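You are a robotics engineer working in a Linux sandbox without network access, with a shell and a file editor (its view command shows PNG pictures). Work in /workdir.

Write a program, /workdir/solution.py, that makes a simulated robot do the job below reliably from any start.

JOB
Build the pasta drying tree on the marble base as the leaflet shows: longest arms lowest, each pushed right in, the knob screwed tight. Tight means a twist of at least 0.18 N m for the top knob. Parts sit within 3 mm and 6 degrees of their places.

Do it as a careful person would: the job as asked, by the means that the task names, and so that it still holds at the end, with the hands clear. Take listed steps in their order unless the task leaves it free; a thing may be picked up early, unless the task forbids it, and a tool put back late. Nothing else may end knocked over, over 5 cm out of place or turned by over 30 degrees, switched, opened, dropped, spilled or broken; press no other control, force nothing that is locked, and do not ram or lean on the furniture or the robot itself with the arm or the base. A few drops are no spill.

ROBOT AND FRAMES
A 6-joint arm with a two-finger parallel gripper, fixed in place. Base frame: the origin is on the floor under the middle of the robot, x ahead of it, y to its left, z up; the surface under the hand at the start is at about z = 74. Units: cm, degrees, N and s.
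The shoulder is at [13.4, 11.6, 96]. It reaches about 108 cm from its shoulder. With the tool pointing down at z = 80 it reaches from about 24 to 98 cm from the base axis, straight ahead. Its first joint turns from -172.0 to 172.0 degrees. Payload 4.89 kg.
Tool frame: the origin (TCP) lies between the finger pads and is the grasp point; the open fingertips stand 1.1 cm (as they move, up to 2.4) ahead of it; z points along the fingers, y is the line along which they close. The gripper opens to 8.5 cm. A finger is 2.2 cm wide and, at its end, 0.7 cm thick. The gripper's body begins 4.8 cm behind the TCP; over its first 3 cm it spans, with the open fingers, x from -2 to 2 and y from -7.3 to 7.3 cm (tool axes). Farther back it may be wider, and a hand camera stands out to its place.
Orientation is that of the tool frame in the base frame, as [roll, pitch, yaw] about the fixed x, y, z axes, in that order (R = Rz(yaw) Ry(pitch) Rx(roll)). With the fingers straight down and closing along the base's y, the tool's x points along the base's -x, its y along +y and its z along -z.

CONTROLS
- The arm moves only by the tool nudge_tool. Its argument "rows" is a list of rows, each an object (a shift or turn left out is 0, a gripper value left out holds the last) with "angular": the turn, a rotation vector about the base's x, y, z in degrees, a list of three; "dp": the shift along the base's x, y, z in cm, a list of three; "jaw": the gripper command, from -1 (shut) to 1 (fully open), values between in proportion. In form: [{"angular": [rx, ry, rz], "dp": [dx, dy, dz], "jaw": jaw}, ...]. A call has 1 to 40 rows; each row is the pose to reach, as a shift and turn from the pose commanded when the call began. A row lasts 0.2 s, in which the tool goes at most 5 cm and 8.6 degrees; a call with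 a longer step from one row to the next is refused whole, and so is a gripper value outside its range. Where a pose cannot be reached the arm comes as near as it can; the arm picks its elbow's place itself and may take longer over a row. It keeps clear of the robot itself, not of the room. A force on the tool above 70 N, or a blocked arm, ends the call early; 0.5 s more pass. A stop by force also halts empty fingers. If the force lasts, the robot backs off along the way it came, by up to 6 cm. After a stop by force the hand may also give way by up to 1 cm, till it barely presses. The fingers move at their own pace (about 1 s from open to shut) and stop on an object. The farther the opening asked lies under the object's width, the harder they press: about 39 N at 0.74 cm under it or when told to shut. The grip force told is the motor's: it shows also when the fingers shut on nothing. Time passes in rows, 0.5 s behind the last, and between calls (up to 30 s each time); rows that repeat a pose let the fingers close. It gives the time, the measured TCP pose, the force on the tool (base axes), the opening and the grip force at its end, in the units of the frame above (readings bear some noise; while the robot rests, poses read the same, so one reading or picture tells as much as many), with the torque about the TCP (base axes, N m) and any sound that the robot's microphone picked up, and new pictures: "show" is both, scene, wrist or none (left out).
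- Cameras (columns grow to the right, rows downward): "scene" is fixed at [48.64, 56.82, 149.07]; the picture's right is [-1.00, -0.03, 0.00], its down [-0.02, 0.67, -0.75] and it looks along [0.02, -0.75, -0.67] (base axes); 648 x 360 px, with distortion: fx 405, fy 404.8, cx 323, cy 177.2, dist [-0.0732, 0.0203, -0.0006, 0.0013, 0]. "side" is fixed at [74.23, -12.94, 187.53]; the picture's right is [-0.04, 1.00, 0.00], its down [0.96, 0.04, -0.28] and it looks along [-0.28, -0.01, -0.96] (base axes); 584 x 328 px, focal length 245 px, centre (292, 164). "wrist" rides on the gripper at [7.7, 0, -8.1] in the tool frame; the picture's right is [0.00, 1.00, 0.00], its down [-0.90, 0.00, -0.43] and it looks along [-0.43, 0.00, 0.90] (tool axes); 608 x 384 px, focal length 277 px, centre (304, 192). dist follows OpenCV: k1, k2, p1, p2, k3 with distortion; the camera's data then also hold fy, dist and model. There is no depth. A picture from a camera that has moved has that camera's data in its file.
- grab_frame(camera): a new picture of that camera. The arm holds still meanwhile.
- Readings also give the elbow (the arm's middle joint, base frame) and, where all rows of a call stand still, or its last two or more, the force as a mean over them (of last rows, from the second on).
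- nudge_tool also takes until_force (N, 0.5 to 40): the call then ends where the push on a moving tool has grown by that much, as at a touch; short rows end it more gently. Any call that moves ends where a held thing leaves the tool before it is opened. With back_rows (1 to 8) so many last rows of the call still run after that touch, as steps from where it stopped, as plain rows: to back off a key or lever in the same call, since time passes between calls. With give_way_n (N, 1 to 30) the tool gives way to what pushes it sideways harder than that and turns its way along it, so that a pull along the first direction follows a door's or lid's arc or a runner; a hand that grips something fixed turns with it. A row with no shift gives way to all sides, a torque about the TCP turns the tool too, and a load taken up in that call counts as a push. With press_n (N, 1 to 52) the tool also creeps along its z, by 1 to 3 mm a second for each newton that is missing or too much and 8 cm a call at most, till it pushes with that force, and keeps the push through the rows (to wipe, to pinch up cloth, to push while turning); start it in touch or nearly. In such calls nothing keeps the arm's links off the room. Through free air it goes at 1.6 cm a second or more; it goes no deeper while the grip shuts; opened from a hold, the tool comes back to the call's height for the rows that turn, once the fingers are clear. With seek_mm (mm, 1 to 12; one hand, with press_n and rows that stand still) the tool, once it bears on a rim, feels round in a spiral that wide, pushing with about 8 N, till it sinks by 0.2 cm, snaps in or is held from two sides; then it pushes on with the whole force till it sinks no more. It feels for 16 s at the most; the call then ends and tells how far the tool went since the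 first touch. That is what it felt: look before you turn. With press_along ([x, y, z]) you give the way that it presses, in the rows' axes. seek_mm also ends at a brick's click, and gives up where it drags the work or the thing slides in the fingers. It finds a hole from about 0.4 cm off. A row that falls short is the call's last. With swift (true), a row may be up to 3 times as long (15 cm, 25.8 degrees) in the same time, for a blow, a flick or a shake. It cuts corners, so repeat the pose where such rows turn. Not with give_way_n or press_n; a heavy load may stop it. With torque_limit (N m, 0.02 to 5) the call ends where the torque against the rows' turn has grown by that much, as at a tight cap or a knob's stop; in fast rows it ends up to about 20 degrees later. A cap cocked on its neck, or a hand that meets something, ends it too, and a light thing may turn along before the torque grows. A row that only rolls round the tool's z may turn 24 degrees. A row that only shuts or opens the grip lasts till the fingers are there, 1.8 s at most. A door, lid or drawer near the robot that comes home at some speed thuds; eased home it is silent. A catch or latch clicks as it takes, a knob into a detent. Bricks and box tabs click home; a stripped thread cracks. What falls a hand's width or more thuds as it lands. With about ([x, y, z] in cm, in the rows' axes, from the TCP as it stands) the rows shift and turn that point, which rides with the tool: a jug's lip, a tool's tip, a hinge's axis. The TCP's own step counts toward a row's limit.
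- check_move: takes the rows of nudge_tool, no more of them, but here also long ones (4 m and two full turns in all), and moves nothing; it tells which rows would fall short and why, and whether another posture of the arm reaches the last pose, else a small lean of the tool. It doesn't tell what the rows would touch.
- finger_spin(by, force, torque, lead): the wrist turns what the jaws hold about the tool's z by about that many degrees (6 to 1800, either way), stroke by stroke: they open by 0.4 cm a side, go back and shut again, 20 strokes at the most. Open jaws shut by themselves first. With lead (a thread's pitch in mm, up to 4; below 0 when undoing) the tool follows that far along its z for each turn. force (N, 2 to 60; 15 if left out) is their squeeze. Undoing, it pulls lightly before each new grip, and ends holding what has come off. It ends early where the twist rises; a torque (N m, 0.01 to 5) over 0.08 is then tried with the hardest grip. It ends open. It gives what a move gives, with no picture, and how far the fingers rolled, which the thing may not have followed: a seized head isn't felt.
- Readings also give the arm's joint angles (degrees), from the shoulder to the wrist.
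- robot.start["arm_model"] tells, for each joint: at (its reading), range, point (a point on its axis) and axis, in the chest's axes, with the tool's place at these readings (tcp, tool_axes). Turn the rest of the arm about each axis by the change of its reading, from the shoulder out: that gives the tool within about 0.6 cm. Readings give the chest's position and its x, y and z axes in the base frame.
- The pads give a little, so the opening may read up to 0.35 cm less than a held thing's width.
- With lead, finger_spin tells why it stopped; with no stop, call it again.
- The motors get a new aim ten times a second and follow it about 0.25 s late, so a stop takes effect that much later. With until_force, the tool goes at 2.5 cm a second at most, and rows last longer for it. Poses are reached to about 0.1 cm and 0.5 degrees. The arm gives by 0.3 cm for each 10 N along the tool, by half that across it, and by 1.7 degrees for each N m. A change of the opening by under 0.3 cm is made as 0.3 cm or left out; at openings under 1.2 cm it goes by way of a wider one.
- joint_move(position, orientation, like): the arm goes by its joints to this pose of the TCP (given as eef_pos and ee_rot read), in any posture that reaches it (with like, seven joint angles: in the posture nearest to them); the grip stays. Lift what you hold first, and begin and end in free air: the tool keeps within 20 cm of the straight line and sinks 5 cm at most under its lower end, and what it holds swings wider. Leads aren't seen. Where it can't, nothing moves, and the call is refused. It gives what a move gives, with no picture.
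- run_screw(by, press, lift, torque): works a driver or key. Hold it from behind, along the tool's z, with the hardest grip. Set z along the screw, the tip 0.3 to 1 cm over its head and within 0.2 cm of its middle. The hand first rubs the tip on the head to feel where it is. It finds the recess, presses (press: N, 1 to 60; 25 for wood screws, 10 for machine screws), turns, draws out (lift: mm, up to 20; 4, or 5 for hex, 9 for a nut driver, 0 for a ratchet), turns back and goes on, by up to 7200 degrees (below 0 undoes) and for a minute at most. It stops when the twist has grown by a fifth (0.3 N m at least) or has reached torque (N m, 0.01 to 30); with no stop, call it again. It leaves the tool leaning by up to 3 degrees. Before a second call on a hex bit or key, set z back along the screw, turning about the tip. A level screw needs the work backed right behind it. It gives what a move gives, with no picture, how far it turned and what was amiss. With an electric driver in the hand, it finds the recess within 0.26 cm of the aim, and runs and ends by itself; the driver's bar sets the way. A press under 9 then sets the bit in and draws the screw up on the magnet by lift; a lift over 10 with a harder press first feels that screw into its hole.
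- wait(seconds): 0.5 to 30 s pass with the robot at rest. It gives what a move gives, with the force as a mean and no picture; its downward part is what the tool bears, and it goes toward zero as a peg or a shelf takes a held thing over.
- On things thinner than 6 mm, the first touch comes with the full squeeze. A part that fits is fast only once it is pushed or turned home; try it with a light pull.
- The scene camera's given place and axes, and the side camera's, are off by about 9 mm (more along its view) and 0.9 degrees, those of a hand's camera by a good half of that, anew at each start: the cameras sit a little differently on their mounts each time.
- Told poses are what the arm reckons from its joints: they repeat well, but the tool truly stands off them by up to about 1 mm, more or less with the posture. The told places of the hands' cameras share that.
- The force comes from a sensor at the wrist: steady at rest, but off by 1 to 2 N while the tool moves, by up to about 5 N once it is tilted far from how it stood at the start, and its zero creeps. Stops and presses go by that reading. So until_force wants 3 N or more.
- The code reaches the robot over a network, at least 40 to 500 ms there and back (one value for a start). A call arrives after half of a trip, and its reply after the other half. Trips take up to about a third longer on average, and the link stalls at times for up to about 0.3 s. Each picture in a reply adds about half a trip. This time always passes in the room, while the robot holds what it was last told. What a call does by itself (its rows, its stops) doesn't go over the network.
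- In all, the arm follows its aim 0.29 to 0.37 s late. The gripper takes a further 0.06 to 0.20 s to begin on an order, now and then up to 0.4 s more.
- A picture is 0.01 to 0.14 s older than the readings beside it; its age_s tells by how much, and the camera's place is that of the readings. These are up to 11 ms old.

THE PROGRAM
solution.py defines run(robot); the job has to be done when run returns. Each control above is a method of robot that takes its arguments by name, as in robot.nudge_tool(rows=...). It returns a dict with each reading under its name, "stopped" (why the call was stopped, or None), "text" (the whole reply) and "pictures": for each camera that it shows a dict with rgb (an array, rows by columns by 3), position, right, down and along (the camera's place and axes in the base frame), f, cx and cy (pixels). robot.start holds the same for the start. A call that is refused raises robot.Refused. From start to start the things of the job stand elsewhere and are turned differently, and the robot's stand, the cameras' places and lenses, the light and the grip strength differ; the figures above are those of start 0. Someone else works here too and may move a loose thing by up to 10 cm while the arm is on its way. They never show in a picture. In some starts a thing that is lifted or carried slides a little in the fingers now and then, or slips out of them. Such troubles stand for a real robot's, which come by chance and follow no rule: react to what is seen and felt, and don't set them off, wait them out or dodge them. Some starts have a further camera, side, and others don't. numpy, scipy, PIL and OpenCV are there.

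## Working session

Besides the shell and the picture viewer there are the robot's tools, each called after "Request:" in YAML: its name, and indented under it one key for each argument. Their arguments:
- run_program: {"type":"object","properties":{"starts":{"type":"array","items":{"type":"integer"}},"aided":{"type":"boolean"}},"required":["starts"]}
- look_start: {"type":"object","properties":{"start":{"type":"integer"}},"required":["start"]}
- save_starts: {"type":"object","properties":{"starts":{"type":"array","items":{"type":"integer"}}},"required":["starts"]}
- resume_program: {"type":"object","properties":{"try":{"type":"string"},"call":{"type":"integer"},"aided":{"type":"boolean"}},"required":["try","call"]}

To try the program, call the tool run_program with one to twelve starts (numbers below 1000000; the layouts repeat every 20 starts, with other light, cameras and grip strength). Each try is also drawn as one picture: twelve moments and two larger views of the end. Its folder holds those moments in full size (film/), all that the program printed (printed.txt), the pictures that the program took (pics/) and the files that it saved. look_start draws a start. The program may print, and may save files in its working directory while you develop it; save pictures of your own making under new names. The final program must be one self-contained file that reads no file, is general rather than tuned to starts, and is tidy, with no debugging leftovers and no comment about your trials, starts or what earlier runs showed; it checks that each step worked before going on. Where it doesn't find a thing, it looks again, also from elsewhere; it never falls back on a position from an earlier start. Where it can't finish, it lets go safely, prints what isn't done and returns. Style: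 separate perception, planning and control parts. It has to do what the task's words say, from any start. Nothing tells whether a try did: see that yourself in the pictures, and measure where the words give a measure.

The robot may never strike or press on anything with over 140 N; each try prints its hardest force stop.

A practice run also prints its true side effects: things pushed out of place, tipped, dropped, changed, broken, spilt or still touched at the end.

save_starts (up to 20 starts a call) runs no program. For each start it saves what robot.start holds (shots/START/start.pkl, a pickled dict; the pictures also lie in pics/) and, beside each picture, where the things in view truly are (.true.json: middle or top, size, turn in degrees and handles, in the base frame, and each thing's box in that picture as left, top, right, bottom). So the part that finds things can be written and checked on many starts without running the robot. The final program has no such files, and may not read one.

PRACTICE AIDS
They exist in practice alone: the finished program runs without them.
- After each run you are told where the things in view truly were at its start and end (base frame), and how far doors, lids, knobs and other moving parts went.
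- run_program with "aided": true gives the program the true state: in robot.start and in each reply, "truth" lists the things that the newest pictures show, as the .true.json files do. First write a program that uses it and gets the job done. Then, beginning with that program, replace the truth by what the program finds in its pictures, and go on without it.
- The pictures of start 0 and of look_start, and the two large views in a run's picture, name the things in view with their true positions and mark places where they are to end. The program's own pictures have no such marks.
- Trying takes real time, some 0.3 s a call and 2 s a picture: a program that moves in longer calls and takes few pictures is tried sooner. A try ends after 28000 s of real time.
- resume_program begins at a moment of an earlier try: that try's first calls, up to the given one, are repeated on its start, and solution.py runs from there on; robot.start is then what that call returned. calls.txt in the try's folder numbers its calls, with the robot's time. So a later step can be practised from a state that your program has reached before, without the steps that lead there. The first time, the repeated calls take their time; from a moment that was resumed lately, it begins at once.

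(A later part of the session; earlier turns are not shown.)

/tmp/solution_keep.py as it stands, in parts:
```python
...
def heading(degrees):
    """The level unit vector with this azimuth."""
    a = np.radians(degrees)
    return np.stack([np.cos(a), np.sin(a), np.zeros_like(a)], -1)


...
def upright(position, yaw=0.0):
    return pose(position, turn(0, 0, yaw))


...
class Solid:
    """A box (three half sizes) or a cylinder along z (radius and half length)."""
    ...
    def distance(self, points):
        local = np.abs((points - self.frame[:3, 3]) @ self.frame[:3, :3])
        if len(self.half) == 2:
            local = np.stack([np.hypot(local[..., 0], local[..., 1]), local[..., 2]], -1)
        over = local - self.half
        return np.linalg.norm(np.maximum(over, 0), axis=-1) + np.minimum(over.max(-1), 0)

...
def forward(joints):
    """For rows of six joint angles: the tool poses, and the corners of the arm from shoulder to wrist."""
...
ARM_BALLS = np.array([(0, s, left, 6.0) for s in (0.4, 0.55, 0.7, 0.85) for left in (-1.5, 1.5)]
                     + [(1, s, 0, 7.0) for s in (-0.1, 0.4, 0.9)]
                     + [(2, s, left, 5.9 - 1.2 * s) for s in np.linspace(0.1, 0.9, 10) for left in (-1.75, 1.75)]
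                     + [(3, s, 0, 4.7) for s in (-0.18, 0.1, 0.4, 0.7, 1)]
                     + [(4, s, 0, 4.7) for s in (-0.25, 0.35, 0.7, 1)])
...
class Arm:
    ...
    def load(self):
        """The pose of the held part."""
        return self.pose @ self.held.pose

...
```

Request:
run_program:
  starts: [1030]

```text
start 1030: the program ran to its end; ended at 1 s after 25 calls; force stops 0; side effects: none; picture: runs/037_start1030/film.png
truly, at the start (base frame, cm): marble base middle [52.4, -46.9, 88.0], turned -29.0 degrees; long sleeve middle [34.1, -50.3, 79.0], turned -130.0 degrees; pale hub middle [79.3, -59.3, 75.2], turned -155.0 degrees; long arm middle [88.5, -8.9, 76.1], turned -37.0 degrees; long arm middle [31.7, -62.9, 76.1], turned -32.0 degrees; long arm middle [80.7, -19.1, 76.1], turned -37.0 degrees; long arm middle [28.2, -68.3, 76.1], turned -32.0 degrees; short sleeve middle [48.4, -65.9, 75.8], turned -158.0 degrees; dark hub middle [67.9, -29.4, 75.2], turned -180.0 degrees; medium arm middle [84.6, -14.0, 76.1], turned -37.0 degrees; medium arm middle [24.8, -73.7, 76.1], turned -32.0 degrees; medium arm middle [33.4, -60.2, 76.1], turned -32.0 degrees; medium arm middle [82.7, -16.5, 76.1], turned -37.0 degrees; short sleeve middle [38.1, -79.9, 75.8], turned -61.0 degrees; pale hub middle [88.6, -31.1, 75.2], turned 75.0 degrees; short arm middle [78.8, -21.6, 76.1], turned -37.0 degrees
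truly, at the end (base frame, cm): marble base middle [52.4, -46.9, 88.0], turned -29.0 degrees; long sleeve middle [34.1, -50.3, 79.0], turned -130.0 degrees; pale hub middle [79.3, -59.3, 75.2], turned -155.0 degrees; long arm middle [88.5, -8.9, 76.1], turned -37.0 degrees; long arm middle [31.7, -62.9, 76.1], turned -32.0 degrees; long arm middle [80.7, -19.1, 76.1], turned -37.0 degrees; long arm middle [28.2, -68.3, 76.1], turned -32.0 degrees; short sleeve middle [48.4, -65.9, 75.8], turned -158.0 degrees; dark hub middle [67.9, -29.4, 75.2], turned -180.0 degrees; medium arm middle [84.6, -14.0, 76.1], turned -37.0 degrees; medium arm middle [24.8, -73.7, 76.1], turned -32.0 degrees; medium arm middle [33.4, -60.2, 76.1], turned -32.0 degrees; medium arm middle [82.7, -16.5, 76.1], turned -37.0 degrees; short sleeve middle [38.1, -79.9, 75.8], turned -61.0 degrees; pale hub middle [88.6, -31.1, 75.2], turned 75.0 degrees; short arm middle [78.8, -21.6, 76.1], turned -37.0 degrees
start [-73.3   0.9 109.2 110.1  90.  -73.3]
-18 25 ok
-18 45 ok
-18 60 q1 -94 body=True end=[  5. -13. 166.]
-18 75 q1 -74 body=True end=[ 11. -19. 158.]
-18 95 q1 -104 body=True end=[ -0. -24. 145.]
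-8 25 ok
-8 45 q1 -100 body=True end=[  3. -17. 169.]
-8 60 q1 -86 body=True end=[  8. -25. 162.]
-8 75 q1 -92 body=True end=[  5. -30. 153.]
-8 95 ok
2 25 q1 -100 body=True end=[  3. -19. 173.]
2 45 q1 -84 body=True end=[  9. -30. 165.]
2 60 q1 -100 body=True end=[ -0. -36. 157.]
2 75 q1 -108 body=True end=[ -6. -38. 147.]
2 95 ok
12 25 q1 -92 body=True end=[  5. -32. 169.]
12 45 q1 -104 body=True end=[ -4. -40. 159.]
12 60 ok
12 75 ok
12 95 ok
22 25 q1 -106 body=True end=[ -6. -43. 162.]
22 45 q1 -110 body=True end=[-12. -49. 151.]
22 60 q1 -110 body=True end=[-13. -51. 141.]
22 75 q1 -110 body=True end=[-13. -52. 131.]
22 95 q1 -110 body=True end=[-11. -48. 118.]
```

```bash
cd /workdir && cp /tmp/solution_keep.py solution.py && cat > t57.py <<'E'
from lg import *
from scipy.optimize import minimize
res={(-18,25):None,(-18,45):None,(-18,60):-94,(-18,75):-74,(-18,95):-104,(-8,25):None,(-8,45):-100,(-8,60):-86,(-8,75):-92,(-8,95):None,(2,25):-100,(2,45):-84,(2,60):-100,(2,75):-108,(2,95):None,(12,25):-92,(12,45):-104,(12,60):None,(12,75):None,(12,95):None,(22,25):-106}
def pts(J):
    poses,corners=forward(J)
    link, share, left = ARM_BALLS[:, 0].astype(int), ARM_BALLS[:, 1:2], ARM_BALLS[:, 2:3]
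    return corners[:, link] * (1 - share) + corners[:, link + 1] * share + left * heading(J[:, :1] + 90)
hit=np.array([[q+1,l,b,l+b-20,80,-20] for (l,b),q in res.items() if q is not None]+[[-92,4.5,45.5,10.7,69.4,20]],float)
free=np.array([[q,l,b,l+b-20,80,-20] for (l,b),qq in res.items() for q in np.arange(-60,(qq or -112)+1,-2)],float)
H,F=pts(hit),pts(free);R=ARM_BALLS[:,3]
def d(P,c): return (np.linalg.norm(P-c[:3],axis=-1)-R).min(1)-c[3]
best=min((minimize(lambda c:np.sum(np.log1p(d(H,c)**2))+np.sum(np.minimum(d(F,c),0)**2)*.3,c0,method='Nelder-Mead') for c0 in ([0,-20,160,4],[-5,-25,155,6],[0,-15,150,3],[0,-25,160,1])),key=lambda r:r.fun)
c=best.x;print(c,best.fun);print(np.c_[hit[:,:3],d(H,c)].round(1));print(d(F,c).min())
A=np.load('/tmp/joints.npy')[:,[0,1,3,4,5,6]];D=d(pts(A),c);print(np.sort(D)[:30].round(1));print(A[np.argsort(D)[:6]])
E
python t57.py; grep -n "class Solid" -A32 src/a1_things.py
```

```text
[-13.08   -4.08  146.759  11.8  ] 8.589014841598326
[[ -93.   -18.    60.     1.3]
 [ -73.   -18.    75.     0.6]
 [-103.   -18.    95.    -0.2]
 [ -99.    -8.    45.    -0. ]
 [ -85.    -8.    60.     0.4]
 [ -91.    -8.    75.     0.4]
 [ -99.     2.    25.    -0.8]
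 [ -83.     2.    45.     1.2]
 [ -99.     2.    60.    -0.3]
 [-107.     2.    75.    -0.8]
 [ -91.    12.    25.     1.9]
 [-103.    12.    45.     0.3]
 [-105.    22.    25.     2.9]
 [ -92.     4.5   45.5    0.6]]
-0.7283374093684358
[-3.8 -3.8 -3.8 -3.8 -3.  -2.3 -2.2 -2.2 -2.2 -2.2 -2.1 -2.1 -1.7 -1.7 -1.3 -1.3 -1.3 -1.3 -1.1 -1.1 -1.1 -1.1 -0.9 -0.9 -0.9 -0.9 -0.8 -0.8 -0.8 -0.8]
[[ -13.1  -16.4  135.6  151.1  130.9 -133.9]
 [ -13.1  -16.4  135.6  150.9  130.9 -133.7]
 [ -13.2  -16.4  135.5  151.1  130.8 -133.9]
 [ -13.2  -16.4  135.6  151.2  130.8 -134. ]
 [ -17.4  -15.1  103.5   88.6   90.   -17.8]
 [  -9.2   -9.5  131.   155.2  129.3 -136.9]]
73:class Solid:
74-    """A box (three half sizes) or a cylinder along z (radius and half length)."""
75-    frame: np.ndarray
76-    half: tuple
77-
78-    def distance(self, points):
79-        local = np.abs((points - self.frame[:3, 3]) @ self.frame[:3, :3])
80-        if len(self.half) == 2:
81-            local = np.stack([np.hypot(local[..., 0], local[..., 1]), local[..., 2]], -1)
82-        over = local - self.half
83-        return np.linalg.norm(np.maximum(over, 0), axis=-1) + np.minimum(over.max(-1), 0)
84-
85-    def hides(self, points, eye):
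86-        """Which points lie in or behind the solid, as seen from the eye."""
87-        start, way = place(inverse(self.frame), eye), (points - eye) @ self.frame[:3, :3] + 1e-9
88-        half = np.array(self.half)[[-len(self.half), 1 if len(self.half) == 3 else 0, -1]]
89-        one, other = (half - start) / way, (-half - start) / way
90-        enters, leaves = np.minimum(one, other).max(-1), np.maximum(one, other).min(-1)
91-        if len(self.half) == 2:
92-            square = dot(way[..., :2], way[..., :2])
93-            middle = -(way[..., :2] @ start[:2]) / square
94-            root = np.sqrt(np.maximum(middle ** 2 - (start[:2] @ start[:2] - half[0] ** 2) / square, 0))
95-            enters, leaves = np.maximum(enters, middle - root), np.minimum(leaves, middle + root)
96-        return np.maximum(enters, 0) < np.minimum(leaves, 1)
97-
98-
99-@dataclass(eq=False)
100-class Part:
101-    kind: Kind
102-    pose: np.ndarray
103-
104-    @property
105-    def centre(self):
```

```bash
cd /workdir && cat >> t57.py <<'E'
print('--- with reached postures')
A=A[(A[:,1]<15)];PA=pts(A[::3])
def cost(c): return np.sum(np.log1p(d(H,c)**2))+np.sum(np.minimum(d(F,c),0)**2)*.1+np.sum(np.minimum(d(PA,c),0)**2)*.3
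rs=sorted((minimize(cost,c0,method='Nelder-Mead') for c0 in ([0,-20,160,4],[-5,-25,155,6],[0,-15,150,3],[0,-25,160,1],[-5,-10,150,5],[-3,-5,152,5])),key=lambda r:r.fun)
for r in rs: print(r.x.round(1),round(r.fun,1))
c=rs[0].x;print(d(H,c).round(1),d(F,c).min(),np.sort(d(pts(A),c))[[0,5,20,50,100,200]].round(1))
E
python t57.py | tail -9
```

```text
 [  -9.2   -9.5  131.   155.2  129.3 -136.9]]
--- with reached postures
[ -8.8  -5.5 147.4   8. ] 8.9
[ -8.8  -5.5 147.4   8. ] 8.9
[ -7.8 -11.2 151.4   7.5] 9.2
[  0.   -7.4 145.5  -0.3] 15.3
[  0.  -10.4 147.4   0.3] 15.4
[ -0.  -12.7 150.6   0.9] 17.1
[ 1.3  0.7 -0.3 -0.3  0.1  0.1 -1.5  0.8 -0.5 -0.7  1.8  0.4  3.7  0.2] -1.3628485706371718 [-0.3 -0.2  0.9  1.5  2.2  2.9]
```

```bash
cd /workdir && cat >> t57.py <<'E'
print('--- candidates')
A=np.load('/tmp/joints.npy')[:,[0,1,3,4,5,6]];PA=pts(A)
from itertools import product
out=[]
for x,y,z,r,h in product((-10,-7,-4),(-10,-13,-16,-19),(152,155,158,161),(5,7,9),(5,8)):
    S=Solid(upright((x,y,z)),(r,h));dh=(S.distance(H)-R).min(1)
    if dh.max()>1.0: continue
    da=(S.distance(PA[A[:,1]<25])-R).min(1);out.append(((da<2).sum(),(da<3).sum(),x,y,z,r,h,dh.max().round(1),da.min().round(1)))
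for o in sorted(out)[:8]: print(o)
E
python t57.py | tail -9
```

```text
--- candidates
(np.int64(1), np.int64(1), -7, -13, 152, 9, 5, np.float64(0.4), np.float64(-3.3))
(np.int64(1), np.int64(1), -7, -13, 155, 9, 8, np.float64(0.4), np.float64(-3.3))
(np.int64(1), np.int64(1), -4, -19, 152, 9, 5, np.float64(0.5), np.float64(-6.4))
(np.int64(1), np.int64(1), -4, -19, 155, 9, 5, np.float64(0.1), np.float64(-6.2))
(np.int64(1), np.int64(1), -4, -19, 155, 9, 8, np.float64(-0.4), np.float64(-6.4))
(np.int64(1), np.int64(1), -4, -19, 158, 9, 8, np.float64(0.1), np.float64(-6.2))
(np.int64(1), np.int64(1), -4, -16, 152, 7, 5, np.float64(0.6), np.float64(-4.5))
(np.int64(1), np.int64(1), -4, -16, 155, 7, 5, np.float64(0.9), np.float64(-4.1))
```

```bash
cd /workdir && cat src/a3b_grasp.py
```

```text
# ---- Where things are, and where they belong ----

class Site:
    """The table and what is on it. Parts that are built in keep their poses in the rod's frame."""

    def __init__(self, table, leaflet, rod):
        self.table, self.leaflet, self.rod = table, leaflet, rod
        self.loose, self.racks, self.built = [], [], []

    @property
    def marble(self):
        return Part(MARBLE, self.rod @ pose(-ROD_SHOULDER * UP))

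    def in_room(self, part):
        return Part(part.kind, self.rod @ part.pose)

    def tree(self, without=None):
        """The marble, the rod and the built parts, but for one, as solids."""
        top = STUD.length
        rod = Solid(self.rod @ pose((top - ROD_SHOULDER) / 2 * UP), (0.71 * ROD_WIDTH, (top + ROD_SHOULDER) / 2))
        return [self.marble.solid(), rod] + [self.in_room(part).solid() for part in self.built if part is not without]

    def solids(self, without=None):
        """All that the arm has to keep clear of, but for one part and the rack that it lies in."""
        deep, wide, _ = self.table.half
        top = self.table.frame @ pose(self.table.half[2] * UP)
        room = [Solid(top @ pose(-10 * UP), (300, 300, 10)), Solid(top @ pose((deep + 104, 0, 0)), (100, 300, 28))]
        room += [Solid(top @ pose((0, side * (wide + 106), 0)), (300, 100, 16)) for side in (1, -1)]
        raised = without and without.centre[2] > TABLE + without.kind.radius + 0.2
        racks = [rack for rack in self.racks if not raised or rack.distance(without.centre) > 1.0]
        loose = [part.solid() for part in self.loose if part is not without]
        return room + leaflet_solids(self.leaflet, 0.7) + racks + loose + self.tree(without)

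    def screens(self):
        """What may hide a loose part."""
        return leaflet_solids(self.leaflet, 0.3) + [Solid(each.frame, np.add(each.half, 0.3)) for each in self.tree()]

    def to_do(self):
        """The kinds of the parts that are not built in yet, in the leaflet's order."""
        kinds = list(LEAFLET_STEPS)
        for part in self.built:
            kinds.remove(part.kind)
        return kinds

    def built_in(self, family):
        return [part for part in self.built if part.kind.family == family]

    def hub_for(self, kind):
        """The hub that takes the arms of this kind."""
        return self.built_in("hub")[ARMS.index(kind)]

    def seats(self, kind):
        """The poses in the rod's frame at which the next part of this kind may go."""
        if kind not in ARMS:
            stacked = sum(part.kind.length for part in self.built if part.kind not in ARMS)
            return [pose((MARBLE.length / 2 + stacked + kind.length / 2 - ROD_SHOULDER) * UP)]
        hub = self.hub_for(kind)
        reach = hub.kind.radius - SOCKET_DEPTH + kind.length / 2
        seats = [hub.pose @ lying(reach * heading(yaw), yaw + 180) for yaw in hub.kind.sockets]
        return [seat for seat in seats if all(np.linalg.norm(part.centre - seat[:3, 3]) > 3 for part in self.built)]


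# ---- Grasps ----

HOVER, LIFT, STAND_OFF = 7.0, 6.0, 1.5
REGRIP_GAP = 3.6  # the opening with which the fingers pass an arm that is built in


def jaw_gap(kind):
    """The opening with which the fingers pass a part."""
    return 2.3 if kind in ARMS else 2 * kind.radius + 2.0


def pinch(kind, tilt, lowest):
    """The tool's pose with its pads on the z axis, tilted this far from straight down, and reaching this low."""
    tip, (cos, sin, _) = fingertip(2 * kind.radius), heading(tilt)
    return pose(((1 - tip) * sin, 0, lowest + tip * cos + 1.1 * abs(sin)), leaning(0, tilt))


def grip_at(kind, tilt, shallow=False):
    """The tool's pose in the frame of a part that it holds. A shallow grip keeps it off what the part lies on."""
    slant = abs(heading(tilt)[1])
    if kind in ARMS:
        return inverse(lying(0, 0)) @ pinch(kind, tilt, -0.33 if shallow else -0.65 - 0.4 * slant)
    lowest = {LONG_SLEEVE: -1.0, KNOB: -0.8 - 0.6 * slant}.get(kind, 0.35 - kind.length / 2)
    return backed(pinch(kind, tilt, lowest), 0.4 * shallow)


def tilts(kind, staging):
    """The tilts with which a part may be held, with their costs."""
    if staging:
        return {tilt: abs(tilt - 30) / 30 for tilt in range(-44, 61, 4)}
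    if kind in ARMS:
        return {45: 0.0, 33: 0.4, 55: 0.8, 22: 1.2, 11: 2.4, 0: 3.6}
    return {0: 0.0} if kind is KNOB else {60: 0.0, 53: 0.4, 45: 1.2, 30: 2.4, 15: 3.0, 0: 3.0}


def spins(step):
    return [upright(0, yaw) for yaw in range(0, 360, step)]


def like_poses(kind, frame, step):
    """The poses, step degrees apart, that are as good as this one for a part of this kind."""
    ends = [frame] if kind is KNOB else [frame, frame @ pose(0, turn(180, 0, 0))]
    return [end @ each for end in ends for each in spins(step)]


def carrying(held):
    """The hand and the part in it as balls in the tool frame."""
    kind = held.kind
    levels = np.linspace(-0.5, 0.5, int(kind.length / kind.radius) + 1) * max(kind.length - kind.radius, 0)
    centres = place(held.pose, levels[:, None] * UP)
    return np.r_[hand_balls(2 * kind.radius), np.c_[centres, np.full(len(centres), 1.1 * kind.radius)]]


# ---- Paths of the tool ----

def pick_path(tool):
    """The tool's poses from where it looks at a part to where it has lifted it."""
    return [backed(tool, HOVER), backed(tool, HOVER / 2), backed(tool, 1.5), tool, shifted(tool, 2 * UP),
            shifted(tool, LIFT * UP)]


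def rod_lookouts(rod, tool):
    """Two poses beside the rod from which the camera sees its top past the part; tool is the pose at the seat."""
    yaw = azimuth(tool[:3, 0] + tool[:3, 2])
    rise = max(rod[2, 3] - 1.0 - tool[2, 3], 1.5)
    return [shifted(tool, rise * UP - 6.0 * heading(yaw) + side * heading(yaw + 90)) for side in (4.0, -4.0)]


def climb(beside, above):
    """The corner of the way from a pose beside the rod to one above it."""
    return shifted(above, 0.6 * (beside - above)[:3, 3] * (1, 1, 0))


def entry(kind, rod, seat, gap):
    """The part's pose when it lacks this gap to the mouth of its socket, or to the top of the stud."""
    if kind in ARMS:
        return backed(seat, SOCKET_DEPTH + gap)
    return shifted(seat, (rod[2, 3] + STUD.length + gap + kind.length / 2 - seat[2, 3]) * UP)


def put_path(kind, rod, seat, grip):
    """The tool's poses from where it measures to where it has left the part."""
    first, last = entry(kind, rod, seat, STAND_OFF) @ grip, seat @ grip
    lookouts = [] if kind in ARMS else rod_lookouts(rod, last)
    corner = [climb(lookouts[-1], first)] if lookouts else []
    halfway = shifted(last, (first - last)[:3, 3] / 2)
    return lookouts + corner + [first, halfway, last, backed(last, 3), backed(last, HOVER)]


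def socket_lookouts(site, seat, held):
    """Two tool poses near a socket: one at which the held arm's tip stands out, and one that shows the socket."""
    half, axis, aside = held.kind.length / 2, seat[:3, 2], np.cross(UP, seat[:3, 2])
    moves = box_corners((1.5, 3, 5, 7, 9), (0, 2.5, -2.5, 4, -4, 6, -6), (0, 2, 5), (0, 12, 24))
    frames = np.array([pose(seat[:3, 3] - (SOCKET_DEPTH + gap) * axis + side * aside + rise * UP,
                            turn(*-tilt * aside) @ seat[:3, :3]) for gap, side, rise, tilt in moves])
    tools, detours = frames @ inverse(held.pose), np.linalg.norm(moves * (1, 1, 1, 0.25), axis=1)
    cameras = tools @ CAMERA_MOUNT
    tips, tails, eyes = frames[:, :3] @ (0, 0, half, 1), frames[:, :3] @ (0, 0, -half, 1), cameras[:, :3, 3]

    sight = tips + np.linspace(0, 45, 90)[:, None, None] * unit(tips - eyes)
    wood = site.tree()[1:] + site.racks + [part.solid() for part in site.loose] + leaflet_solids(site.leaflet, 0)
    to_wood, to_marble, to_table = (np.min([solid.distance(sight).min(0) for solid in solids], 0)
                                    for solids in (wood, site.tree()[:1], [site.table]))
    tip_costs = 30 * ramp(to_wood, 1.6, 0.3) + 10 * ramp(to_marble, 2.0, 0.3) + 15 * (to_table > 0)

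    mouth = place(seat, (half - SOCKET_DEPTH) * UP)
    x, y, z = np.einsum("nij,pni->jpn", cameras[:, :3, :3], np.array([[mouth], [mouth + 3.5 * axis]]) - eyes)
    off_centre = np.maximum(np.abs(x) / 1.0, np.abs(y) / 0.62) / np.maximum(z, 0.1)
    sight = mouth + np.linspace(0, 1, 30)[:, None] * (eyes - mouth)[:, None]
    socket_costs = (30 * ramp(off_centre.max(0), 0.8, 1.1) + 20 * ramp(unit(mouth - eyes) @ axis, 0.45, 0.15)
                    + 20 * ramp(segment_distance(sight, tails, tips).min(1), 1.1, 0.5))
    balls, solids = carrying(held), site.solids()
    found = [cheapest(tools, costs + detours, balls, solids, 1.0) for costs in (tip_costs, socket_costs)]
    return [tools[0] if each is None else each for each in found]


def path_costs(paths, balls, solids):
    """What speaks against each path of tool poses, infinite where it can't be taken; and its first posture."""
    paths = np.array(paths)
    joints = joints_for(paths.reshape(-1, 4, 4)).reshape(*paths.shape[:2], 6)
    room = joint_room(joints).min(1)
    able = (room > 0) & (np.abs(np.diff(joints, axis=1)).max((1, 2)) < 60) & (paths[:, 0, 2, 2] < -0.3)
    costs = np.full(len(paths), np.inf)
    if able.any():
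        least = gaps(joints[able].reshape(-1, 6), balls, solids).reshape(-1, able.sum(), paths.shape[1]).min(2)
        cramped = 3 * (ramp(least, 2.0, 0.0) ** 2).sum(0) + 3 * ramp(room[able], 14, 0) ** 2
        costs[able] = np.where(least.min(0) > 0.1, cramped, np.inf)
    return costs, joints[:, 0]


def passable(path, kind, solids):
    """Whether a planned path can still be taken, now that it has been corrected by what was measured."""
    joints = joints_for(path)
    return joint_room(joints).min() > -3 and clearance(joints, hand_balls(jaw_gap(kind)), solids).min() > -0.3


# ---- Choosing how to bring a part to its place ----

@dataclass
class Plan:
    part: Part
    pick: np.ndarray  # the one of the part's like poses that the grip refers to
    grip: np.ndarray
    put: np.ndarray
    cost: float


def ways_in(site, kind, grip):
    """The poses at which a part that is held this way may be built in, with their costs and first postures."""
    rolls = np.arange(-60, 61, 15)
    turns = [upright(0, roll) for roll in rolls] if kind in ARMS else spins(90 if kind.sockets else 10)
    seats = [site.rod @ seat @ each for seat in site.seats(kind) for each in turns]
    paths = [put_path(kind, site.rod, seat, grip) for seat in seats]
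    costs, joints = path_costs(paths, hand_balls(jaw_gap(kind)), site.solids())
    if kind in ARMS:
        costs += np.resize(np.abs(rolls) / 25, len(seats))
    return seats, costs, joints


def ways_to(site, part, frames, grip):
    """Those frames in which a resting part can be taken or left with this grip, with costs and first postures."""
    frames = [frame for frame in frames if abs((frame @ grip)[2, 1]) < 0.1 and (frame @ grip)[2, 2] < -0.3]
    paths = np.reshape([pick_path(frame @ grip) for frame in frames], (-1, 6, 4, 4))
    return frames, *path_costs(paths, hand_balls(jaw_gap(part.kind)), site.solids(part))


def plan_part(site, parts, tool, spot=None):
    """The best way to bring one of these like parts to its seat, or to this spot on the table; None if there's none."""
    kind, staging, now, best = parts[0].kind, spot is not None, joints_for([tool])[0], None
    step = 3 if staging else 90 if kind.sockets else 10
    for (tilt, cost), yaw in product(tilts(kind, staging).items(), range(0, 90, 10) if step == 90 else [0]):
        known = {}
        for part in parts:
            shallow = part.has_fallen or staging and kind.family != "sleeve"
            grip = upright(0, yaw) @ grip_at(kind, tilt, shallow)
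            picks, costs, joints = ways_to(site, part, like_poses(kind, part.pose, step), grip)
            if not np.isfinite(costs).any():
                continue
            if shallow not in known:
                known[shallow] = (ways_to(site, part, like_poses(kind, spot, step), grip) if staging
                                  else ways_in(site, kind, grip))
            puts, put_costs, put_joints = known[shallow]
            total = ((cost + costs + effort(now, joints) / 250)[:, None] + put_costs
                     + effort(joints[:, None], put_joints) / 250)
            total -= 2 * (len(parts) > 1) * ramp(np.hypot(*(part.centre - site.rod[:3, 3])[:2]), 32, 18)
            if np.isfinite(total).any() and np.nanmin(total) < (best.cost if best else np.inf):
                pick, put = np.unravel_index(np.nanargmin(total), total.shape)
                best = Plan(part, picks[pick], grip, puts[put], total[pick, put])
    return best


def plan_regrip(site, part, lack):
    """The grip with which an arm that hangs in its socket can be pushed on; None if it is out of reach."""
    kind, seat = part.kind, site.rod @ part.pose
    choices = list(product(tilts(kind, False).items(), range(-60, 61, 15)))
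    grips = [upright(0, roll) @ grip_at(kind, tilt) for (tilt, _), roll in choices]
    frames = [sagging(kind, seat, lack), backed(seat, lack + 0.1), seat]
    paths = [[backed(frame @ grip, back) for frame in frames for back in (HOVER, HOVER / 2, 0)] for grip in grips]
    costs = path_costs(paths, hand_balls(REGRIP_GAP), site.solids(part))[0]
    costs += [cost + abs(roll) / 25 for (_, cost), roll in choices]
    return grips[costs.argmin()] if np.isfinite(costs).any() else None


AWKWARD = 10.0  # the cost from which a part is better put down somewhere else first


def next_choice(site, kind):
    """The loose parts of a kind to choose from: any arm, else the farthest, as the growing tree gets in the way."""
    parts = [part for part in site.loose if part.kind is kind]
    return parts if kind in ARMS else sorted(parts, key=lambda part: np.linalg.norm(part.centre - SHOULDER))[-1:]


def rehearse(site, tool):
    """Goes through the steps that are left. Yields each part that is hard to reach, and the site as it is by then."""
    later = Site(site.table, site.leaflet, site.rod)
    later.loose, later.racks, later.built = list(site.loose), site.racks, list(site.built)
    for kind in site.to_do():
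        parts = next_choice(later, kind)
        plan = parts and plan_part(later, parts, tool)
        if parts and (not plan or plan.cost > AWKWARD):
            yield plan.part if plan else parts[0], later
        if parts:
            later.loose.remove(plan.part if plan else parts[0])
        later.built.append(Part(kind, inverse(later.rod) @ plan.put if plan else later.seats(kind)[0]))


def free_spots(site, part):
    """Poses, well apart, at which the part may rest on the table; the handiest first."""
    kind, (deep, wide, half) = part.kind, site.table.half
    lies = kind in ARMS
    grid = box_corners(np.arange(-deep, deep, 2), np.arange(-wide, wide, 2), [half], range(0, 180, 30) if lies else [0])
    spots, yaws = place(site.table.frame, grid[:, :3]), grid[:, 3]
    axes = spots + lies * kind.length * np.linspace(-0.5, 0.5, 7)[:, None, None] * heading(yaws)
    room = np.min([solid.distance(axes + UP).min(0) for solid in site.solids(part)[1:] + site.racks], 0) - kind.radius
    to_edge = ((deep, wide) - np.abs(place(inverse(site.table.frame), axes)[..., :2])).min((0, 2))
    costs = (np.abs(np.hypot(*(spots - SHOULDER)[:, :2].T) - 62) / 10 + np.linalg.norm(spots - part.centre, axis=1) / 60
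             + 4 * ramp(np.hypot(*(spots - site.rod[:3, 3])[:, :2].T), 30, 15) + 4 * ramp(room, 9, 3)
             + 2 * ramp(to_edge, 10, 5) + lies * np.abs(wrap(yaws - azimuth((spots - SHOULDER).T) - 40, 180)) / 60)
    costs[(room < 3) | (to_edge < 5)] = np.inf
    while np.isfinite(costs).any():
        spot, yaw = spots[costs.argmin()], yaws[costs.argmin()]
        yield lying(spot + kind.radius * UP, yaw) if lies else upright(spot + kind.length / 2 * UP)
        costs[np.linalg.norm(spots - spot, axis=1) < 5] = np.inf


def plan_staging(site, part, later, tool):
    """A way to put a part on a free spot of the table where it is easier to reach later; None if there's none."""
    def later_cost(resting):
        plan = plan_part(later, [resting], tool)
        return plan.cost if plan else np.inf

    limit = later_cost(part) - 1.5
    spots = ((cost + 0.15 * rank, spot) for rank, spot in enumerate(free_spots(site, part))
             for cost in [later_cost(Part(part.kind, spot))] if cost < limit)
    ranked = sorted(islice(spots, 10), key=lambda each: each[0])
    return next(filter(None, (plan_part(site, [part], tool, spot) for _, spot in ranked)), None)


def plan_rescue(site, part):
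    """A way to take a part with any grip that there is room for, and to leave it as it is on a free spot."""
    kind, axis = part.kind, part.pose[:3, 2]
    alongs = np.linspace(-1, 1, 7) * (kind.length / 2 - 1.2) if kind.slender else [0]
    by_its_ends = kind in (SHORT_SLEEVE, KNOB)
    choices = [(upright(part.centre + along * axis, yaw) @ pinch(kind, tilt, -0.33 if kind in ARMS else -0.7),
                abs(tilt - 20) / 30 + abs(along) / 5 + 2 * skew * np.sqrt(1 - skew ** 2) + skew)
               for yaw, tilt, along in product(range(0, 360, 5), range(-40, 71, 10), alongs)
               for skew in [abs(heading(yaw + 90) @ axis)] if skew < 0.35 or skew > 0.9 and by_its_ends]
    tools, costs = zip(*choices)
    costs = path_costs([pick_path(tool) for tool in tools], hand_balls(jaw_gap(kind)), site.solids(part))[0] + costs
    if not np.isfinite(costs).any():
        return None
    grip = inverse(part.pose) @ tools[costs.argmin()]
    height = TABLE + 0.2 + kind.radius * np.hypot(*axis[:2]) + kind.length / 2 * abs(axis[2])
    for spot in free_spots(site, part):
        frames = [pose((*spot[:2, 3], height)) @ each @ pose(0, part.pose[:3, :3]) for each in spins(10)]
        frames, put_costs, _ = ways_to(site, part, frames, grip)
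        if np.isfinite(put_costs).any():
            return Plan(part, part.pose, grip, frames[put_costs.argmin()], costs.min())
    return None


def moves_ahead(site, tool, moved):
    """Yields the parts that are better moved before their turn, each with the function that plans its move.

    One that has just been moved goes on only to a spot that is known to be better."""
    for part, later in rehearse(site, tool):
        yield part, partial(plan_staging, site, later=later, tool=tool)
        if not plan_part(later, [part], tool):
            for each in sorted(site.loose, key=lambda each: np.linalg.norm(each.centre - part.centre)):
                if each not in moved and (each is part or each.has_fallen and each.solid().distance(part.centre) < 6):
                    yield each, partial(plan_rescue, site)


def places_to_leave(site, held, tool):
    """Poses at which the held part can be left on the table; for an arm, with room for the fingertips below it."""
    part = Part(held.kind, tool @ held.pose)
    for spot in free_spots(site, part):
        frames = like_poses(part.kind, shifted(spot, 0.6 * (part.kind in ARMS) * UP), 3)
        frames, costs, _ = ways_to(site, part, frames, inverse(held.pose))
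        if np.isfinite(costs).any():
            yield frames[costs.argmin()]
```

```bash
cd /workdir && python lc.py 036_start1029 | cut -c1-220 | tail -22; python lc.py 036_start1015 | cut -c1-200 | grep -n -B1 -A4 '!!'; python lc.py 036_start1018 | cut -c1-200 | grep -B1 -A4 '!!'
```

```text
76 204s explore  18/18 H(0.01 -0.00 -0.05,-0.1)
102 278s put_down 
107 289s step pale hub H(0.02 0.02 -0.06,-0.0) SEEK F(0.01 0.02 -0.03,-0.2|0.9 1.0)
127 353s step long arm H(-0.00 0.00 0.03,0.0) F(-0.02 0.02 -0.04,0.5|0.9 0.8). P-0.07 S-0.01
145 395s step long arm H(-0.00 -0.01 0.05,0.0) F(0.07 0.04 -0.04,0.5|0.9 0.8). P-0.03 S0.02
163 434s step long arm H(0.00 0.01 0.08,0.0) F(0.03 -0.07 -0.05,-1.1|0.9 1.0). P-0.10 S0.11
181 476s step long arm H(-0.00 0.01 0.01,-0.0) F(0.05 -0.04 -0.03,-1.0|0.8 1.0). P-0.11 S0.05
199 517s step short sleeve H(0.06 0.00 -0.10,0.0) F(0.00 0.01 0.01,-0.0|0.5 0.8)
218 564s step dark hub H(0.03 0.01 -0.01,-0.1) F(-0.02 0.03 -0.04,0.4|0.9 0.9)
238 616s step medium arm H(0.00 0.01 0.03,0.0) F(0.02 0.01 -0.06,-0.5|0.9 1.0). P-0.06 S0.03
256 657s step medium arm H(0.15 -0.00 0.02,0.8) F(-0.01 -0.04 -0.08,0.1|1.0 1.0). P-0.04 S-0.01
274 698s step medium arm H(-0.00 0.00 -0.02,-0.0) F(-0.01 -0.03 -0.07,-1.5|0.8 1.0). P-0.05 S0.07
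292 736s step medium arm H(0.00 0.00 0.05,0.0) F(-0.08 -0.01 -0.09,-0.7|1.0 1.0). P-0.05 S0.04
311 777s step short sleeve H(0.10 -0.03 0.09,0.5) F(-0.02 -0.02 -0.04,-0.0|0.9 0.9)
331 828s step pale hub H(0.01 0.03 -0.09,0.1) SEEK F(-0.04 0.00 -0.08,0.0|0.9 1.0)
349 887s step short arm H(-0.00 -0.00 0.00,0.0) F(-0.02 0.04 -0.15,-0.2|0.8 0.9). P-0.04 S0.01
367 924s step short arm H(0.00 0.00 0.04,0.0) F(0.01 0.02 -0.14,-1.5|0.9 0.9). P-0.06 S0.01
386 968s step short arm H(0.00 0.01 0.03,0.0) F(-0.01 0.01 -0.10,-2.2|0.8 1.0). P-0.09 S0.00
404 1007s step short arm H(0.00 0.01 -0.03,0.0) F(-0.01 0.02 -0.10,-1.1|0.8 1.0). P-0.10 S-0.02
422 1051s step knob H(-0.04 -0.00 0.00,-0.2). P-0.04 spin[1100 ] spin[900 ] spin[181 the twist at the wrist rose to the torque asked for]
440 1253s inspect  S0.04 S0.06 S0.06 S-0.05 S0.05 S-0.00 S0.06 S0.04 S0.08 S0.04 S0.02 S-0.02
end 451 calls 1282s
3-32 67s step long sleeve H(0.09 -0.01 -0.04,0.0) F(0.01 -0.02 -0.04,0.0|0.7 0.8)
4:52 140s step pale hub L(-0.0 -0.1 -0.0|nan 0.0 0.0) !!54:the pale hub is not where it was
5-54 145s explore  18/18
6-72 183s step pale hub H(0.12 0.04 -0.08,0.1) F(0.01 -0.00 -0.05,-0.5|0.7 0.9)
7-91 245s step long arm H(-0.00 0.02 -0.00,-0.0) F(0.03 0.03 -0.03,0.7|0.9 0.9). P-0.03 S0.00
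8-110 286s step long arm H(-0.00 0.02 -0.01,-0.0) F(0.03 0.05 -0.00,0.5|0.9 1.0). P-0.08 S-0.07
219 581s step medium arm L(-0.0 0.1 -0.1|1.0 0.7 nan) H(-0.00 -0.03 -0.03,-0.0) F(0.04 -0.10 -0.11,0.2|0.8 0.9).. P-0.05 S0.01
238 625s step medium arm L(0.0 0.1 0.0|0.8 0.3 nan) !!242:the medium arm is not where it was
242 633s explore  8/8
260 675s step medium arm L(0.0 -0.1 -0.0|1.0 0.7 nan) H(-0.00 -0.02 -0.01,-0.0) F(0.04 -0.08 -0.14,-0.4|0.9 0.9). P-0.00 S0.02
279 735s step short sleeve H(0.16 -0.02 -0.12,-0.1) F(-0.05 0.05 -0.13,-0.0|0.9 0.9)
298 787s step pale hub H(0.04 0.04 -0.11,-0.1) F(-0.05 0.03 -0.09,-0.1|0.9 0.7)
```

```bash
cd /workdir && python lc.py 036_start1029 | cut -c1-260 | head -6; python lg.py 036_start1029 53 77 | cut -c1-200; cat runs/036_start1029/printed.txt; cat t51.py
```

```text
== 036_start1029
0 0s explore  19/19 H(0.05 0.00 -0.00,0.0)
40 111s put_down 
45 122s step long sleeve H(0.04 0.01 -0.02,0.0) F(-0.03 -0.01 -0.06,-0.0|1.0 0.9)
66 186s step pale hub STOP73[stopped in row 4: the held thing left the tool; the commande] !!73:the pale hub is not in the hand F(0.00 0.00 0.00,-0.1|0.0 0.0) !!76:the pale hub does not sit where it belongs
76 204s explore  18/18 H(0.01 -0.00 -0.05,-0.1)
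53 149s 18r[47.4 39.1 13.6]  @ 60.80 -31.20 99.63 F -0.5 -1.5 1.4 w2.20 
54 150s look @ 60.78 -31.21 99.63 F -0.5 -1.7 1.5 w2.20 
55 152s 3r[-7.5 -2.8 0.0]  @ 53.28 -34.06 99.66 F -0.7 -1.2 1.1 w2.20 
56 153s look @ 53.29 -34.05 99.66 F -0.6 -1.3 1.1 w2.20 
    fit_held long sleeve 0.04 0.01 -0.02 -0.06 0.01 0.00
    fit_rod 0.03 -0.03 0.00 0.00 0.00 0.00
57 155s 7r[5.9 -4.2 10.1]  @ 59.14 -38.28 109.67 F -0.6 -2.0 0.8 w2.20 
58 164s 40r[0.0 0.0 -3.9] until_force=4 @ 59.15 -38.31 105.83 F -0.3 -1.8 1.3 w2.20 
59 166s 3r[0.0 0.0 -0.3] until_force=4 @ 59.16 -38.29 105.51 F 0.3 -2.0 1.2 w2.20 
60 175s 40r[0.0 -0.0 -19.9] until_force=22 @ 59.14 -38.29 85.66 F -0.4 -1.9 2.0 w2.20 
61 177s 5r[0.0 0.0 -2.5] until_force=22 @ 59.11 -38.29 83.14 F -0.6 -1.5 1.5 w2.20 
62 180s 14r[0.0 0.0 -1.3] until_force=10 @ 59.11 -38.30 82.51 F -0.2 -2.2 3.2 w2.20 stopped in row 14: the force on the tool changed by as much as was ask
    <slide_down True
63 182s 1r[0.0 0.0 0.0]  @ 59.11 -38.30 82.51 F -0.6 -1.7 1.9 w5.00 
64 184s 6r[-2.1 5.7 3.5]  @ 57.03 -32.62 85.93 F -0.5 -2.2 1.0 w5.00 
65 185s 2r[0.0 0.0 0.0]  @ 57.05 -32.63 86.05 F -0.6 -2.4 1.3 w5.00 
66 186s look @ 57.05 -32.63 86.05 F -0.2 -2.4 1.1 w5.00 
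    fit_on_rod -0.03 -0.01 -0.06 0.02 0.00 -0.00 | nan 0.98 0.86
    >step pale hub
    plan_part tilt 53 roll 0 cost 5.1
67 188s 5r[13.1 7.0 -5.4]  @ 70.01 -25.56 80.56 F 0.2 -1.6 1.3 w7.60 
68 190s look @ 70.00 -25.58 80.59 F 0.1 -1.7 1.2 w7.60 
    fit_resting 0.05 -0.04 -0.03 0.02 0.00 0.63 | nan 1.00 0.94
69 191s 2r[1.6 -2.4 -2.1]  @ 71.64 -28.02 78.54 F -0.1 -1.4 1.7 w7.60 
70 193s 8r[1.6 -2.3 -2.1] until_force=7 @ 73.26 -30.28 76.45 F -0.2 -1.3 1.0 w7.60 
71 196s 1r[0.0 0.0 0.0]  @ 73.25 -30.26 76.45 F -0.3 -2.1 3.9 w5.60 
72 198s 5r[0.0 -0.0 6.0]  @ 73.22 -30.25 82.39 F 0.5 -1.6 0.6 w5.60 
73 199s 6r[-10.9 -1.8 17.3]  @ 64.63 -32.08 96.75 F -0.3 -1.6 0.6 w0.00 stopped in row 4: the held thing left the tool; the commanded pose is 
    !slide_down the pale hub is not in the hand
74 202s 1r[0.0 0.0 0.0]  @ 64.68 -32.07 96.74 F -0.2 -1.4 0.7 w7.55 
75 203s 3r[-6.2 -1.1 -3.7]  @ 58.44 -33.18 93.09 F -0.1 -1.0 1.6 w7.60 
76 204s look @ 58.46 -33.17 93.10 F 0.0 -0.9 1.5 w7.60 
    fit_on_rod 0.00 0.00 0.00 -0.00 -0.00 -0.14 | nan 0.02 0.00
    !thread the pale hub does not sit where it belongs
    >explore 
77 208s 14r[39.1 23.9 19.8]  @ 97.55 -9.25 112.84 F 0.3 -1.1 0.6 w8.53 
Setback: the pale hub does not sit where it belongs.
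The tree is built and its knob is tight.
from lg import *
r=sys.argv[1];L=getlog(r)
ims=[cv2.cvtColor(L[int(i)][2]['pictures']['wrist']['rgb'],cv2.COLOR_RGB2BGR) for i in sys.argv[2:]]
while len(ims)%2: ims.append(ims[0]*0)
cv2.imwrite('v/a.png',np.vstack([np.hstack(ims[i:i+2]) for i in range(0,len(ims),2)]))
```

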